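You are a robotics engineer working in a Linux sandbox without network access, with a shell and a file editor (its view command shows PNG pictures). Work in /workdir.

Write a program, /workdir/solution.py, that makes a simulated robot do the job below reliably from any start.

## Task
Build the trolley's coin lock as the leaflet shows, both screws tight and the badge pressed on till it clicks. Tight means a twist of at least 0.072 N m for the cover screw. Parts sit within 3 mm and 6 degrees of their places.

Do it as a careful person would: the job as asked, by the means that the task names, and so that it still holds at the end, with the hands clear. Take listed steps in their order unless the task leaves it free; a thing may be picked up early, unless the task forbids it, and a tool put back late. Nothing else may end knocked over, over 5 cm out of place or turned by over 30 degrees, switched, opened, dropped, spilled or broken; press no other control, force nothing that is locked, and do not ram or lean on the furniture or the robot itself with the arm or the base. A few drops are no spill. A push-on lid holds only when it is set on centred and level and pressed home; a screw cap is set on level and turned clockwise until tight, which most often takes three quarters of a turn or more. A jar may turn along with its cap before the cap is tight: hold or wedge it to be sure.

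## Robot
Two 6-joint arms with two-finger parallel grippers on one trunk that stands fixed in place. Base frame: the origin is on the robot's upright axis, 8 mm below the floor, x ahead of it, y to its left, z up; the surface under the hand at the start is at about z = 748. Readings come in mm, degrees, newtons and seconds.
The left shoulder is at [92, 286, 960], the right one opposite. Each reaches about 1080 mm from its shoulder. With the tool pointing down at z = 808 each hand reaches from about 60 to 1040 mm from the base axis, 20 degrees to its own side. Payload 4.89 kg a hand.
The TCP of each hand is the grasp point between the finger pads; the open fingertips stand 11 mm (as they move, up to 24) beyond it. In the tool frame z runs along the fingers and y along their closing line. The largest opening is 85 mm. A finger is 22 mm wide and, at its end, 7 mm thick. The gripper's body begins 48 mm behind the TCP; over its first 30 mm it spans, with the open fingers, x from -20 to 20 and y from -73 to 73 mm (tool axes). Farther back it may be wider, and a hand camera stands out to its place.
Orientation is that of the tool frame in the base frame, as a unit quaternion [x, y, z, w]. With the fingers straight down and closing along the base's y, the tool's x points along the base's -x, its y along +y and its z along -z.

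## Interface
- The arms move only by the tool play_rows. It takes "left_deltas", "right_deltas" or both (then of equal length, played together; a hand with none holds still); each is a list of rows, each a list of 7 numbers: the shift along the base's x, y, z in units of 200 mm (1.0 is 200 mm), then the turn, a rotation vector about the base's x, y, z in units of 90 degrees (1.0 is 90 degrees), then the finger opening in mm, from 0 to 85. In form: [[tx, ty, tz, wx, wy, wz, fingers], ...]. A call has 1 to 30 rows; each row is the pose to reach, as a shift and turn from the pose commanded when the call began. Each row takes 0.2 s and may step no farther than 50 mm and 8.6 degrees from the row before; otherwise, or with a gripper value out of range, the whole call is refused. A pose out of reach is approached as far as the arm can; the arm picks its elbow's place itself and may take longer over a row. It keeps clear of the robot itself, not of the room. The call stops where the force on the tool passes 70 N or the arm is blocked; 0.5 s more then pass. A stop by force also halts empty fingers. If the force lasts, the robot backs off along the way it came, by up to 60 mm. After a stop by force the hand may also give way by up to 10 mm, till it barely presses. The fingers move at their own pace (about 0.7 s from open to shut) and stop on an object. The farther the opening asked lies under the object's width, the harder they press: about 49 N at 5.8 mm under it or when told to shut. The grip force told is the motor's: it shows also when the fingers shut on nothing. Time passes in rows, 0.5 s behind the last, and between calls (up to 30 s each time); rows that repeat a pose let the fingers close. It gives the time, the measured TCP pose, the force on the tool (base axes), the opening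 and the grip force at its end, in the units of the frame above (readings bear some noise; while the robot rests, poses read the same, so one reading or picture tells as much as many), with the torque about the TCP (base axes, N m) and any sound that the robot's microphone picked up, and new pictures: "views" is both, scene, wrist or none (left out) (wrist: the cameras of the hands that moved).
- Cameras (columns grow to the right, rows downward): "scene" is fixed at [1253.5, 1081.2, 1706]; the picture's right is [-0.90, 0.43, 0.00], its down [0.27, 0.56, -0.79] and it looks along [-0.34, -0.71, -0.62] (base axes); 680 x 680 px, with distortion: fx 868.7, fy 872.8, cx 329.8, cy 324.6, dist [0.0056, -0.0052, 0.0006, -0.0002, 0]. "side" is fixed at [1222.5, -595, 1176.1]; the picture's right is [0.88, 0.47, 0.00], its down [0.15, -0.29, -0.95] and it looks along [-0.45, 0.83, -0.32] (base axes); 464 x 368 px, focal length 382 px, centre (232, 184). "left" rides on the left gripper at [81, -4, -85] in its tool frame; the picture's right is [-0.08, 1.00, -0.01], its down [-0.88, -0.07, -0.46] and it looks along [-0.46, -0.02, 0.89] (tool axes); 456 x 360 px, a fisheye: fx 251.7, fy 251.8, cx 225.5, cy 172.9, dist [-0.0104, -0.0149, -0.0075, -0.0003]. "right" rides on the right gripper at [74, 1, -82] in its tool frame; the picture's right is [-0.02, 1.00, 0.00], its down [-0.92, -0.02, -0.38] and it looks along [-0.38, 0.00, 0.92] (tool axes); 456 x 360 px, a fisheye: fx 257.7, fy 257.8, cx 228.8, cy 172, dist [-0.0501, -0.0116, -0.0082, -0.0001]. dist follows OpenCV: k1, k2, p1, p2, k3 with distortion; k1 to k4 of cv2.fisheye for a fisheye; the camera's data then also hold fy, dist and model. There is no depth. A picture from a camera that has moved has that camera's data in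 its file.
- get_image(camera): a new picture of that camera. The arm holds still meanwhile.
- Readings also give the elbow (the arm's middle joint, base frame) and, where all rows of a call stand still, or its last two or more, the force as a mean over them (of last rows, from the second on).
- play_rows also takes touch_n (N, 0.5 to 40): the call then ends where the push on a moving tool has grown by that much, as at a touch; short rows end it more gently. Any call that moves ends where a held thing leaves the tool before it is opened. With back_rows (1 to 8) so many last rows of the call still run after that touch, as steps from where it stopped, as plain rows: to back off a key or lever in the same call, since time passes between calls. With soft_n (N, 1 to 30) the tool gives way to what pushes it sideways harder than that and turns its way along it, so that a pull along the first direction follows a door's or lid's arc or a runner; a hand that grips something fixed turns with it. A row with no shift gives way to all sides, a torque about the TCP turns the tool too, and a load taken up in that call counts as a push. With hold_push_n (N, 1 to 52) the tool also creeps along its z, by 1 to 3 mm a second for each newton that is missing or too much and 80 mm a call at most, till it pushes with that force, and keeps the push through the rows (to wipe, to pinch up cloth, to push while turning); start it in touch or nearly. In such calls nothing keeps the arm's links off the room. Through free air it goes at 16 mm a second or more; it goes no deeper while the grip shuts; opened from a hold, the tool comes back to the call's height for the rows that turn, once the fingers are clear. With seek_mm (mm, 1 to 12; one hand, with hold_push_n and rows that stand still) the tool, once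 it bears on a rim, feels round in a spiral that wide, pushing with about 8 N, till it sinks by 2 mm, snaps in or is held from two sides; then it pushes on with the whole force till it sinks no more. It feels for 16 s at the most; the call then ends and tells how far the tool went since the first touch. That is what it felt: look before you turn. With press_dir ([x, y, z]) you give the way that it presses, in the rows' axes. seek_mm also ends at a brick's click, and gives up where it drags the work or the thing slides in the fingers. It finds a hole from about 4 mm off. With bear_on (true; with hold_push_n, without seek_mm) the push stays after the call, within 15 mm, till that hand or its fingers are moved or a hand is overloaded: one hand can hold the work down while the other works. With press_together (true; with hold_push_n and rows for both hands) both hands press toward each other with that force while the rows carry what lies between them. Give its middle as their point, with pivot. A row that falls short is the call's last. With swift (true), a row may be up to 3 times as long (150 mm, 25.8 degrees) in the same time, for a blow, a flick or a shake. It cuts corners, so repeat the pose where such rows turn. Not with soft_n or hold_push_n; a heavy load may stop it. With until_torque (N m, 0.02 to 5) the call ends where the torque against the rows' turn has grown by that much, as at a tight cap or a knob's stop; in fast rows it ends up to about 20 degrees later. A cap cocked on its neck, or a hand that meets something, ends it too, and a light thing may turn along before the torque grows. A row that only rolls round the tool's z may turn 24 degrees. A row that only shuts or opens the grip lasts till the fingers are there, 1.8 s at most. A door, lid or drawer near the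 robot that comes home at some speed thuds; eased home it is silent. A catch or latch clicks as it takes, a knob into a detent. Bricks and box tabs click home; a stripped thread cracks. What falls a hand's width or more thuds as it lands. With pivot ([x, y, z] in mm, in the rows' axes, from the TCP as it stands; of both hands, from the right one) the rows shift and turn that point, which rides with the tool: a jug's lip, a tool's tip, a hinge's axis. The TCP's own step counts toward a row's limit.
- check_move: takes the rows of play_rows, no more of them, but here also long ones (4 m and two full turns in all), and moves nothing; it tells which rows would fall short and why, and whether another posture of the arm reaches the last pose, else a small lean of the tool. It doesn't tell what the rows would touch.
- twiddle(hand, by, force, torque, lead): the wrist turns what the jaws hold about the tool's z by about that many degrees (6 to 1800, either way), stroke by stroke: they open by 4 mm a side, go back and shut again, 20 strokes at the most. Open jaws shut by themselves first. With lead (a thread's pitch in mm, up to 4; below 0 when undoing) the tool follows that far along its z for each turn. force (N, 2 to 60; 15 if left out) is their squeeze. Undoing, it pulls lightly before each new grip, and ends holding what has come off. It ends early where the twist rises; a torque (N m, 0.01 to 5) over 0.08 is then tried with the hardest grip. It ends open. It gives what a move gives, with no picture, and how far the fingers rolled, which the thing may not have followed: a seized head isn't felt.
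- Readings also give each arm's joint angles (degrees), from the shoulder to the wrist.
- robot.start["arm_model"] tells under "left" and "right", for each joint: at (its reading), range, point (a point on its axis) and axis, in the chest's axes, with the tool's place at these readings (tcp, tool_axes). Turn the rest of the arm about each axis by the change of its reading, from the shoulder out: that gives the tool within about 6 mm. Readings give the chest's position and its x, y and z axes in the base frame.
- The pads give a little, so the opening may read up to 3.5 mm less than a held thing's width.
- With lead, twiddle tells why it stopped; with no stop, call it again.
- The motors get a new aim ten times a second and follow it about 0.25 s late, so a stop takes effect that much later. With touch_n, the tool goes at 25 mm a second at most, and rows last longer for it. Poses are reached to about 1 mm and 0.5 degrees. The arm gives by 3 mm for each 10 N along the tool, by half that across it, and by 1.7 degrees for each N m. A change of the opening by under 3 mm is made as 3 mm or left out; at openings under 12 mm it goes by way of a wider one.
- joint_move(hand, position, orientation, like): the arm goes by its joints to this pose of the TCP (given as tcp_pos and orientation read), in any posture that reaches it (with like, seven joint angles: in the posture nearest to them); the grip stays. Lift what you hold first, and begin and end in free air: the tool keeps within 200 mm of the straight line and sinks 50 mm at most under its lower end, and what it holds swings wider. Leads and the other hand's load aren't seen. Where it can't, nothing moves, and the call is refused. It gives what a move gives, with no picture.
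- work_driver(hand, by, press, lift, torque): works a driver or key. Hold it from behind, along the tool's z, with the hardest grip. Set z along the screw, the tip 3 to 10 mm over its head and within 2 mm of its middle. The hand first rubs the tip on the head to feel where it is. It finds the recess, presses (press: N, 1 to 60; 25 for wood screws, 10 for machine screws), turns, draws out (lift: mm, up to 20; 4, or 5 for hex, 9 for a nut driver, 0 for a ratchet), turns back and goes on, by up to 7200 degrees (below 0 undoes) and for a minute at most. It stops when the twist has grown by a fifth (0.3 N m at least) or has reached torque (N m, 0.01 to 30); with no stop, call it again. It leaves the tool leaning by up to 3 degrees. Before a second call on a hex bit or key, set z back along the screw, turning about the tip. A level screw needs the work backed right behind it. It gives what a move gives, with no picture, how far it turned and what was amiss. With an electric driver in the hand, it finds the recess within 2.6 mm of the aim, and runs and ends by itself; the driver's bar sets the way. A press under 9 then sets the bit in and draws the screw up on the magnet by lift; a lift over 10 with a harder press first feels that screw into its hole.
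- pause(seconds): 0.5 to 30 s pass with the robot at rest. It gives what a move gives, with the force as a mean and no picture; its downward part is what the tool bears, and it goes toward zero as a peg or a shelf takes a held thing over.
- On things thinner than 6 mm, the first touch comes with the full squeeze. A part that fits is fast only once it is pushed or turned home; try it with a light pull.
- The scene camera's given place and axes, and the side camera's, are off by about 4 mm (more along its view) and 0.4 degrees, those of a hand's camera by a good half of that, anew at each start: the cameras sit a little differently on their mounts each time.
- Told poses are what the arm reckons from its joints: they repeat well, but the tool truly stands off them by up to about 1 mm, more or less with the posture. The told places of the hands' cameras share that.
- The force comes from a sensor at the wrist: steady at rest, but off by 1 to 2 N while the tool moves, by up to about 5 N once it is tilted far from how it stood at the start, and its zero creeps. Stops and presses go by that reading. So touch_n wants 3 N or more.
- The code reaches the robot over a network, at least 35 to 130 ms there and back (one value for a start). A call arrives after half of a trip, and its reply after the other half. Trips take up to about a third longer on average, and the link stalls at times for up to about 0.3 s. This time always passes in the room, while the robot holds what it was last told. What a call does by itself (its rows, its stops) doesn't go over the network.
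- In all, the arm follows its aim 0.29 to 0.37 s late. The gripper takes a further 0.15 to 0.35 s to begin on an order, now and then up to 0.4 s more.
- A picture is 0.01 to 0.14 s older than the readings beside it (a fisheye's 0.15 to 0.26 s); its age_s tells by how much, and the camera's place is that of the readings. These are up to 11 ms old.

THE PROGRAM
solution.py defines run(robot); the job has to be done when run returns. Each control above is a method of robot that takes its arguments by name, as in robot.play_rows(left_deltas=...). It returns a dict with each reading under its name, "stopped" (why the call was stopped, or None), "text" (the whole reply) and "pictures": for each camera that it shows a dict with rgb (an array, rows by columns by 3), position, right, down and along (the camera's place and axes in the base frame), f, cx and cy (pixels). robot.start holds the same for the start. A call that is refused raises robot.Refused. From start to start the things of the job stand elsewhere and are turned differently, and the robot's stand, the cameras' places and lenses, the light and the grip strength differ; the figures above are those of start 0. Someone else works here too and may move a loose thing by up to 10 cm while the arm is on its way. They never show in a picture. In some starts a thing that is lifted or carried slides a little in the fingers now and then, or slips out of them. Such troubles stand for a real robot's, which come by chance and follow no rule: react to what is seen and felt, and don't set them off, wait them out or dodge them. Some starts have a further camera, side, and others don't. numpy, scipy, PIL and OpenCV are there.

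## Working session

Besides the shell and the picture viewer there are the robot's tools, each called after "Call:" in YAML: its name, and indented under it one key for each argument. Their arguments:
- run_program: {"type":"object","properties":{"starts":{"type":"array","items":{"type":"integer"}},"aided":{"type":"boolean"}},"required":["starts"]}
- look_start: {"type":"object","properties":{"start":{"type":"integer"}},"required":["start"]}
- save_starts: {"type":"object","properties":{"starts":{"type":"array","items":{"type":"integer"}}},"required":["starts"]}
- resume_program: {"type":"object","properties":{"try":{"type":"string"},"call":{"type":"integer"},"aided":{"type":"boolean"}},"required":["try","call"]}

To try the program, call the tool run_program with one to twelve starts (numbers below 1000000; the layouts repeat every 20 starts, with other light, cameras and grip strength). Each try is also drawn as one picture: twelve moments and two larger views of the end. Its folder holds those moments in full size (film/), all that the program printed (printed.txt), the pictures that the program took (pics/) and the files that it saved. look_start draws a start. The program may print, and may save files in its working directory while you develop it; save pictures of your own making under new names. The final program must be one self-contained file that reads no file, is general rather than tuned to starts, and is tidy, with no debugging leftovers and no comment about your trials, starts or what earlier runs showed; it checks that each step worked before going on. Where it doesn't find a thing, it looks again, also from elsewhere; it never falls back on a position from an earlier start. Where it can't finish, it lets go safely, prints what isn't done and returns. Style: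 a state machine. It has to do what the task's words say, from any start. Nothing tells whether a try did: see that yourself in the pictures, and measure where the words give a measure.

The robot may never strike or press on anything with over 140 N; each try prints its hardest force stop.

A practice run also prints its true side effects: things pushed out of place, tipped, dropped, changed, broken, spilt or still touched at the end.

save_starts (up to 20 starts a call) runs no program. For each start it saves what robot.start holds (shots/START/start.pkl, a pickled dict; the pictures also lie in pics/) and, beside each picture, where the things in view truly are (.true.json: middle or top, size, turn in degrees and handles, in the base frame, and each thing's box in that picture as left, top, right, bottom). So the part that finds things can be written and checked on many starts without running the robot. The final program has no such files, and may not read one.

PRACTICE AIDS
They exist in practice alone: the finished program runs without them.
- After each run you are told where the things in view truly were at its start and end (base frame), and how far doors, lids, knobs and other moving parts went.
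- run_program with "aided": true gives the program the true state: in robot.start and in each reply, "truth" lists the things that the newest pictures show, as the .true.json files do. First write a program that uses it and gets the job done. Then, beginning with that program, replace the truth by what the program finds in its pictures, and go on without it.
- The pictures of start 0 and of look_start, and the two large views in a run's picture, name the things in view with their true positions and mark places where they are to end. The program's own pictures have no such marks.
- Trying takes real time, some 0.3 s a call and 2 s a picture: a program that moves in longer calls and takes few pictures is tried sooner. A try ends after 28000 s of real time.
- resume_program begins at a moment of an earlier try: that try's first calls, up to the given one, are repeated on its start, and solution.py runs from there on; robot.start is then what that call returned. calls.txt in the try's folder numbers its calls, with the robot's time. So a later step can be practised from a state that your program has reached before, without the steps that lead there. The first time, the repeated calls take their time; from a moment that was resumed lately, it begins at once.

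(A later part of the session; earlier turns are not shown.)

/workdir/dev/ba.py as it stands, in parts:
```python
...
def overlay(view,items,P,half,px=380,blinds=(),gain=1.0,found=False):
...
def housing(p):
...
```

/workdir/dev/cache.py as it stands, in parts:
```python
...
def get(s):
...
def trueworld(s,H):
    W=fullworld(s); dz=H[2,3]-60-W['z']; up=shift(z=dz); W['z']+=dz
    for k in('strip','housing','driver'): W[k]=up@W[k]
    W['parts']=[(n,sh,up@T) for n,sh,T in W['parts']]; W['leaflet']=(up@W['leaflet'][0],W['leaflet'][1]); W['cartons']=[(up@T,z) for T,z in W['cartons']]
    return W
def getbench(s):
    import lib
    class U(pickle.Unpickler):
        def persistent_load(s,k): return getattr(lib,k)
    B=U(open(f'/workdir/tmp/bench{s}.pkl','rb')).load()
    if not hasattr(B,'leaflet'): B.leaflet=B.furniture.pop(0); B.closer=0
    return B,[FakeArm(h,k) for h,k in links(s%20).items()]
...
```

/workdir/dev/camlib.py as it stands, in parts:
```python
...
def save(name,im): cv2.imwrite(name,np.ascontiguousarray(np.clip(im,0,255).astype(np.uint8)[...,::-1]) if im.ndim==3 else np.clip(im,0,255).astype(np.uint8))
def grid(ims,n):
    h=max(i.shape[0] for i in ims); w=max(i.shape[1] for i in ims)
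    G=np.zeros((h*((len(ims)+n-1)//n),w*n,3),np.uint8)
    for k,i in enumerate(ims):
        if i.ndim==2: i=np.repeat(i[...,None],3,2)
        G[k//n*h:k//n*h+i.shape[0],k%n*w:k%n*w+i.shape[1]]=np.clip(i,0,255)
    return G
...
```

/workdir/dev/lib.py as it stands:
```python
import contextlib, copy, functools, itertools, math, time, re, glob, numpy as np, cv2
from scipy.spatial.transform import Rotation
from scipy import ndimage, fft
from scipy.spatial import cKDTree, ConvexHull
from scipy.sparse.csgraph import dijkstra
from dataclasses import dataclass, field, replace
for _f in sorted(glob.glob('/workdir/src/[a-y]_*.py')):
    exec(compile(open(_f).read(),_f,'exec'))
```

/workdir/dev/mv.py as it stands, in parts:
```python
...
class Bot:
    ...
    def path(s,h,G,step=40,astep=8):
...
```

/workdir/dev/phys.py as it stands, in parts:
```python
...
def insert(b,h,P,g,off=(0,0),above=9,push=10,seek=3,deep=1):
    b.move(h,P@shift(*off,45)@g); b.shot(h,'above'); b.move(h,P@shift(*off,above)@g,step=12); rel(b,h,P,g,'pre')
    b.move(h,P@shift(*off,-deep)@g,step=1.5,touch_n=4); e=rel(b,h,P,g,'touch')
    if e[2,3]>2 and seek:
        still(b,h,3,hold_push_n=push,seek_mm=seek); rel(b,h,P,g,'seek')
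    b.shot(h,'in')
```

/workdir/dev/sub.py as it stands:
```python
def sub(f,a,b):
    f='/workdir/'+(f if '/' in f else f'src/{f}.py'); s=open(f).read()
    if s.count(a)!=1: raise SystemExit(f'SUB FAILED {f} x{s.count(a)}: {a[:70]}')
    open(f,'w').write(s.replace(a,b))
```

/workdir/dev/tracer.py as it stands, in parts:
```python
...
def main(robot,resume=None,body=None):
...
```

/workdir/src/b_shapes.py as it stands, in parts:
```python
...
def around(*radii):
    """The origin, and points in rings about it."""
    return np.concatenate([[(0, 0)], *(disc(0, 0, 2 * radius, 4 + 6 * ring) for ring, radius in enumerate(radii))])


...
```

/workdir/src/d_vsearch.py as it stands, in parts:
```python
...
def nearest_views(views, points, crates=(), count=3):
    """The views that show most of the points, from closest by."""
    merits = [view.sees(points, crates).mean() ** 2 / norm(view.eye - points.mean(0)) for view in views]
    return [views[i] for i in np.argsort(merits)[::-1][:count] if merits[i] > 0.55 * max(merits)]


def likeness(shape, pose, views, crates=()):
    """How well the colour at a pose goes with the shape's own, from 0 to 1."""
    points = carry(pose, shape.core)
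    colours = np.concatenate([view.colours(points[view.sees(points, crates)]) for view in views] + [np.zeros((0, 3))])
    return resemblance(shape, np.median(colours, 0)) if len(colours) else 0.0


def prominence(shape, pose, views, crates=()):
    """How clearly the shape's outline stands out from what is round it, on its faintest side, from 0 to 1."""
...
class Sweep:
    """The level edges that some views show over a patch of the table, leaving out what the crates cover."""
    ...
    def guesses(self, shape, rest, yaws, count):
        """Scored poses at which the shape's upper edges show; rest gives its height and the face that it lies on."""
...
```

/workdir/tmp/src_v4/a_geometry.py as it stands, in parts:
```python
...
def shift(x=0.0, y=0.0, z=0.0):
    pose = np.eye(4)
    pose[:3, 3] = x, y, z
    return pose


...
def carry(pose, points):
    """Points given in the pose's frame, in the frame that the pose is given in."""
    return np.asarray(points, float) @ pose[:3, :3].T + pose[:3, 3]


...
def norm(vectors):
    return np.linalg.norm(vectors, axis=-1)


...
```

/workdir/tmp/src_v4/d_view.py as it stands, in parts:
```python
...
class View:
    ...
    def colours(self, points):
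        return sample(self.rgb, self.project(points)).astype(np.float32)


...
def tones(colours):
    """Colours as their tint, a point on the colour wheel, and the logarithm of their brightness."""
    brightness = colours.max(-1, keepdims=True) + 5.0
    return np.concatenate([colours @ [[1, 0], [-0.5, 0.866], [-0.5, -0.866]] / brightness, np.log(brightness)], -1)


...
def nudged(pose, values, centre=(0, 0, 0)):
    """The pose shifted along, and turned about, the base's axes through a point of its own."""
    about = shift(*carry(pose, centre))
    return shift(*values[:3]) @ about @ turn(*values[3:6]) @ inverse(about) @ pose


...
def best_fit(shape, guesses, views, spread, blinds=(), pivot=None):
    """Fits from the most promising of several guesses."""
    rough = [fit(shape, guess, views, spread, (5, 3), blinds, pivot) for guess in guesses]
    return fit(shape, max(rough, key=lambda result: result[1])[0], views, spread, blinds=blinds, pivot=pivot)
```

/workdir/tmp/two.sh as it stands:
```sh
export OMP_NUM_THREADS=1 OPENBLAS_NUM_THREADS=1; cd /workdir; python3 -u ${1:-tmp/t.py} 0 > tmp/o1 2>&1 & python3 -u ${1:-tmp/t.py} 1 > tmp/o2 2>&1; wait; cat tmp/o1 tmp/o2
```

View /workdir/tmp/a.png

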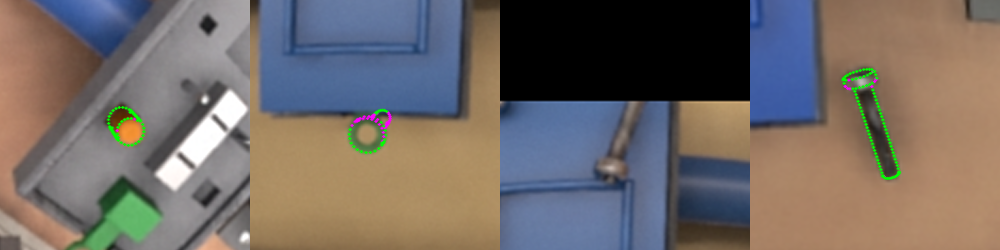

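```bash
cd /workdir && python - <<'E'
import sys; sys.path.insert(0,'/workdir/dev')
from sub import sub
sub('j_bench','''            stuck = Sweep(views, self.housing[:3, 3], 70, 1.0).guesses(shape, shift(z=self.housing[2, 3] + 3), (0, 1), 4)
''','''            foot = carry(self.housing, (10, 0, 3))
            stuck = Sweep(views, foot, 45, 1.0).guesses(shape, shift(z=foot[2]), (0, 1), 4)
''')
E
cat tmp/sv.py tmp/plan.py; (sh tmp/two.sh tmp/sv.py; sh tmp/two.sh tmp/plan.py) > tmp/reg.txt 2>&1; cat tmp/reg.txt | cut -c1-220
```

```text
import sys; sys.path.insert(0,'/workdir/dev')
from cache import *
import lib
_f=Sweep.find; M=[]
def ff(s,sh,*a,**k): r=_f(s,sh,*a,**k); M.append((sh,r)); return r
Sweep.find=ff
for s in sorted(starts())[int(sys.argv[1])::2]:
    V,H,C=get(s); W=trueworld(s,H); t=time.time(); M.clear()
    try: B=Bench(H,V)
    except Trouble as e: print(s,e); continue
    out=[]
    for p in B.parts:
        sh=p.kind.shape; T=min([T for n,_,T in W['parts'] if n==p.kind.name],key=lambda T:norm(carry(T,sh.middle)-p.middle))
        d=norm((carry(T,sh.middle)-p.middle)[:2]); a=0 if len(p.kind.turns)>2 else wrap(yaw_of(T)-yaw_of(p.pose),360/len(p.kind.turns))
        if not p.known or d>4 or abs(a)>6: out.append(f'{p.kind.name}:'+(f'{d:.0f},{a:.0f}' if p.known else 'MISS'))
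    w=min(M,key=lambda e:e[1][0][1] if e[1] else 0); print(s,*out,next(k for k,v in vars(lib).items() if v is w[0])[:3],'%.2f'%(w[1][0][1] if w[1] else 0),end='; ')
    class P(pickle.Pickler):
        def persistent_id(s,o): return next((k for k,v in vars(lib).items() if v is o),None) if isinstance(o,(Kind,Shape)) else None
    P(open(f'/workdir/tmp/bench{s}.pkl','wb')).dump(B)
import sys; sys.path.insert(0,'/workdir/dev')
from cache import *
for s in range(40+int(sys.argv[1]),60,2):
    B,arms=getbench(s); t=time.time(); out=[]
    for kind,seat in STEPS:
        p=B.loose(kind)[0]; c=chain(B,arms,p,seat)
        if len(c)>1 or c[0] is None: out.append(kind.name.split()[-1][:3]+':'+','.join(desc(w) if w else 'NONE' for w in c[:-1]+[w for w in c[-1:] if not w or w.cost>10]))
        p.pose,p.seat=B.housing@seat,seat
    heads=[carry(B.housing@se,SCREW_HEAD) for k,se in STEPS if k is COVER_SCREW]; p.known=False
    w=driver_pickings(arms,B.driver.levelled,heads,B.obstacles(B.driver))
    print(s,*out,'drv',w and (w[0].arm.hand[0],round(w[0].cost),[round(tilt_of(driver_over(w[0].arm,w[0].grasp,h,B.obstacles(B.driver))[1])) for h in heads]),f'{time.time()-t:.0f}s')
Still running in the background as job /tmp/bash_jobs.1000/18d67c1e16a3 (pid 10758).
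```

```bash
cd /workdir && cut -c1-420 tmp/reg.txt
```

```text
40 ANC 0.68; 42 ANC 0.47; 44 ANC 0.38; 46 ANC 0.49; 48 ANC 0.60; 50 ANC 0.47; 52 chain anchor:MISS ANC 0.15; 54 ANC 0.47; 56 ANC 0.52; 58 ANC 0.53; 60 ANC 0.53; 62 ANC 0.48; 64 ANC 0.31; 67 ANC 0.53; 72 ANC 0.36; 76 ANC 0.42; 81 ANC 0.60; 84 ANC 0.35; 88 ANC 0.65; 100 ANC 0.55; 102 ANC 0.64; 104 ANC 0.41; 106 ANC 0.53; 108 ANC 0.50; 110 ANC 0.49; 112 ANC 0.41; 114 ANC 0.58; 116 pawl:MISS pawl:MISS PAW 0.20; 118 ANC 0
42 drv ('l', 0, [0, 0]) 11s
44 cov:L42/0>0 bad:L146/54>54 drv ('l', 27, [2, 4]) 22s
46 sli:R88/36>36 dra:L59/30>30 drv ('l', 0, [0, 0]) 18s
48 pla:L37/24>24 drv ('l', 0, [0, 0]) 14s
50 sli:R24/12>12 drv ('l', 21, [1, 3]) 16s
52 anc:L30/0>0 dra:R201/48>48,R26/15>15 cov:L46/18>18 drv ('l', 0, [0, 0]) 24s
54 anc:R43/30>30 paw:R29/12>12 dra:R20/0>0 cov:L35/0>0 drv ('l', 0, [0, 0]) 27s
56 drv ('l', 33, [3, 5]) 12s
58 paw:L36/18>18 cov:L78/18>18 drv ('l', 0, [0, 0]) 21s
41 anc:R92/42>42 paw:R23/6>6 paw:R9/0>0 pla:R16/0>0 drv ('l', 0, [0, 0]) 22s
43 anc:R31/18>18 paw:R20/0>0 dra:L132/36>36 drv ('l', 0, [0, 0]) 21s
45 cov:L58/18>18 drv ('l', 0, [0, 0]) 18s
47 paw:R7/0>0 cov:L45/6>6 bad:L94/42>42,L13/3>3 drv ('l', 16, [0, 2]) 27s
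49 drv ('l', 0, [0, 0]) 13s
51 paw:L40/18>18 dra:R44/24>24 drv ('l', 0, [0, 0]) 18s
53 bad:L52/12>12 drv ('l', 0, [0, 0]) 16s
55 anc:L53/30>30 drv ('l', 29, [2, 4]) 15s
57 bad:R33/24>24 drv ('l', 29, [2, 4]) 17s
59 paw:L100/48>48,L12/3>3 bad:R69/30>30 drv ('l', 40, [4, 6]) 18s
```

```bash
cd /workdir && head -1 tmp/reg.txt | cut -c400-1100; cat dev/cache.py | head -30; cat > tmp/t1.py <<'E'
import sys; sys.path.insert(0,'/workdir/dev')
from cache import *
ims=[]
for s,nm,S in ((52,'chain anchor',ANCHOR),(64,'chain anchor',ANCHOR),(116,'pawl',PAWL)):
    V,H,C=get(s); W=trueworld(s,H); B,_=getbench(s)
    for T in [T for n,_,T in W['parts'] if n==nm]:
        vs=nearest_views(V,carry(T,S.core)); T2,su=best_fit(S,[nudged(T,(x,y,0,0,0,0)) for x,y in around(2)],vs,ON_TABLE)
        col=np.median(np.concatenate([v.colours(carry(T2,S.core)) for v in vs]),0)
        print(s,nm,T[:3,3].round(),len(vs),[round(norm(v.eye-T[:3,3])) for v in vs],'su',round(su,2),'li',round(likeness(S,T2,vs),2),'pr',round(prominence(S,T2,vs),2),tones(col).round(2),tones(vs[0].colours(carry(T2,[[0,15,0]]))).round(2))
        ims.append(overlay(vs[0],[],carry(T2,S.middle),45,px=250))
save('/workdir/tmp/a.png',grid(ims,4))
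E
python tmp/t1.py
```

```text
S PAW 0.20; 118 ANC 0.49; 120 ANC 0.57; 41 ANC 0.60; 43 ANC 0.52; 45 ANC 0.46; 47 ANC 0.52; 49 ANC 0.44; 51 ANC 0.48; 53 ANC 0.48; 55 ANC 0.64; 57 ANC 0.49; 59 ANC 0.57; 61 ANC 0.59; 63 ANC 0.45; 66 coin drawer:1,180 ANC 0.50; 70 ANC 0.39; 75 ANC 0.50; 79 ANC 0.44; 83 DRA 0.58; 85 ANC 0.51; 89 ANC 0.45; 101 ANC 0.54; 103 ANC 0.52; 105 ANC 0.53; 107 ANC 0.33; 109 ANC 0.49; 111 ANC 0.57; 113 ANC 0.57; 115 ANC 0.30; 117 ANC 0.57; 119 ANC 0.52; 132 ANC 0.56; 40 anc:R46/18>18 sli:L49/24>24 cov:L54/24>24 drv ('l', 0, [0, 0]) 24s
"cache of calibrated survey views for all logged starts: get(s)->(V,H,C)"
import sys,os; sys.path.insert(0,'/workdir/dev')
from world import *
def starts():
    out={}
    for d in sorted(glob.glob('/workdir/runs/*/log.pkl')):
        n=int(d.split('/')[-2][:3]); s=int(d.split('start')[1].split('/')[0]); t=d.replace('log.pkl','trace.txt')
        if 12<=n<=14 or (n>14 and os.path.exists(t) and open(t).read().lstrip('@').startswith('survey')): out.setdefault(s,d.split('/')[-2])
    return out
def get(s):
    name=starts()[s]; f=f'/workdir/tmp/sv{s}.pkl'
    if not os.path.exists(f):
        L=runlog(name); o=1 if int(name[:3])<=14 else 0; C={}; V={}
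        for h,k in(('left',2+o),('right',9+o)):
            C[h]=camera_shift([viewof(l) for l in L[k:k+3]])[0]; V[h]=[viewof(l,C[h]) for l in L[k:k+7]]
        H=find_housing(V['left']+V['right'])
        for h in V: C[h]=C[h]@best_of([camera_turn(HOUSING,H,V[h],g) for g in around(.4)],"h")
        L=L[2+o:16+o]; H=fit(HOUSING,H,[viewof(l,C[l['cam']]) for l in L],LEVEL)[0]
        pickle.dump((L,H,C),open(f,'wb'))
    L,H,C=pickle.load(open(f,'rb')); return [viewof(l,C[l['cam']]) for l in L],H,C
def trueworld(s,H):
    W=fullworld(s); dz=H[2,3]-60-W['z']; up=shift(z=dz); W['z']+=dz
    for k in('strip','housing','driver'): W[k]=up@W[k]
    W['parts']=[(n,sh,up@T) for n,sh,T in W['parts']]; W['leaflet']=(up@W['leaflet'][0],W['leaflet'][1]); W['cartons']=[(up@T,z) for T,z in W['cartons']]
    return W
def getbench(s):
    import lib
    class U(pickle.Unpickler):
        def persistent_load(s,k): return getattr(lib,k)
    B=U(open(f'/workdir/tmp/bench{s}.pkl','rb')).load()
52 chain anchor [794. 476. 737.] 3 [514, 516, 598] su 0.14 li 0.24 pr 0.62 [0.04 0.4  4.73] [[0.81 0.04 5.26]]
64 chain anchor [ 877. -390.  735.] 3 [483, 525, 555] su 0.34 li 0.89 pr 1.0 [-0.07  0.35  4.63] [[0.43 0.2  4.83]]
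116 pawl [ 746. -220.  742.] 3 [482, 482, 492] su 0.46 li 0.43 pr 1.0 [0.1  0.17 5.44] [[0.16 0.   5.06]]
116 pawl [ 725. -245.  742.] 3 [472, 482, 493] su 0.35 li 0.37 pr 1.0 [0.1  0.15 5.44] [[ 0.19 -0.01  5.15]]
```

View /workdir/tmp/a.png

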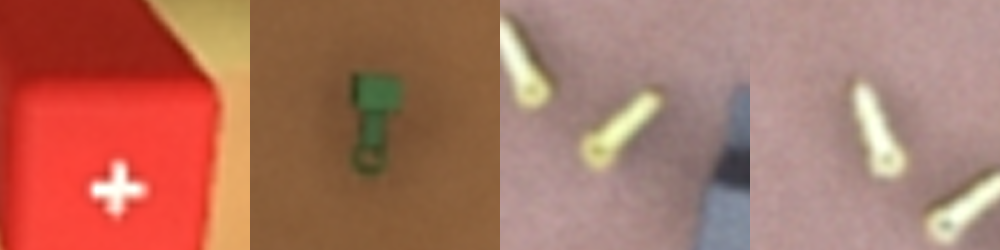

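```bash
cd /workdir && cat > solution.py <<'E'
import sys; sys.path.insert(0,'/workdir/dev')
import tracer
tracer.DROP=dict(cover=.65,screw=.35,badge=.5)
def run(robot): tracer.main(robot)
E
df -h /workdir | tail -1; du -sh runs
```

```text
/dev/vda        252G  8.5G   73G  11% /
6.0G	runs
```

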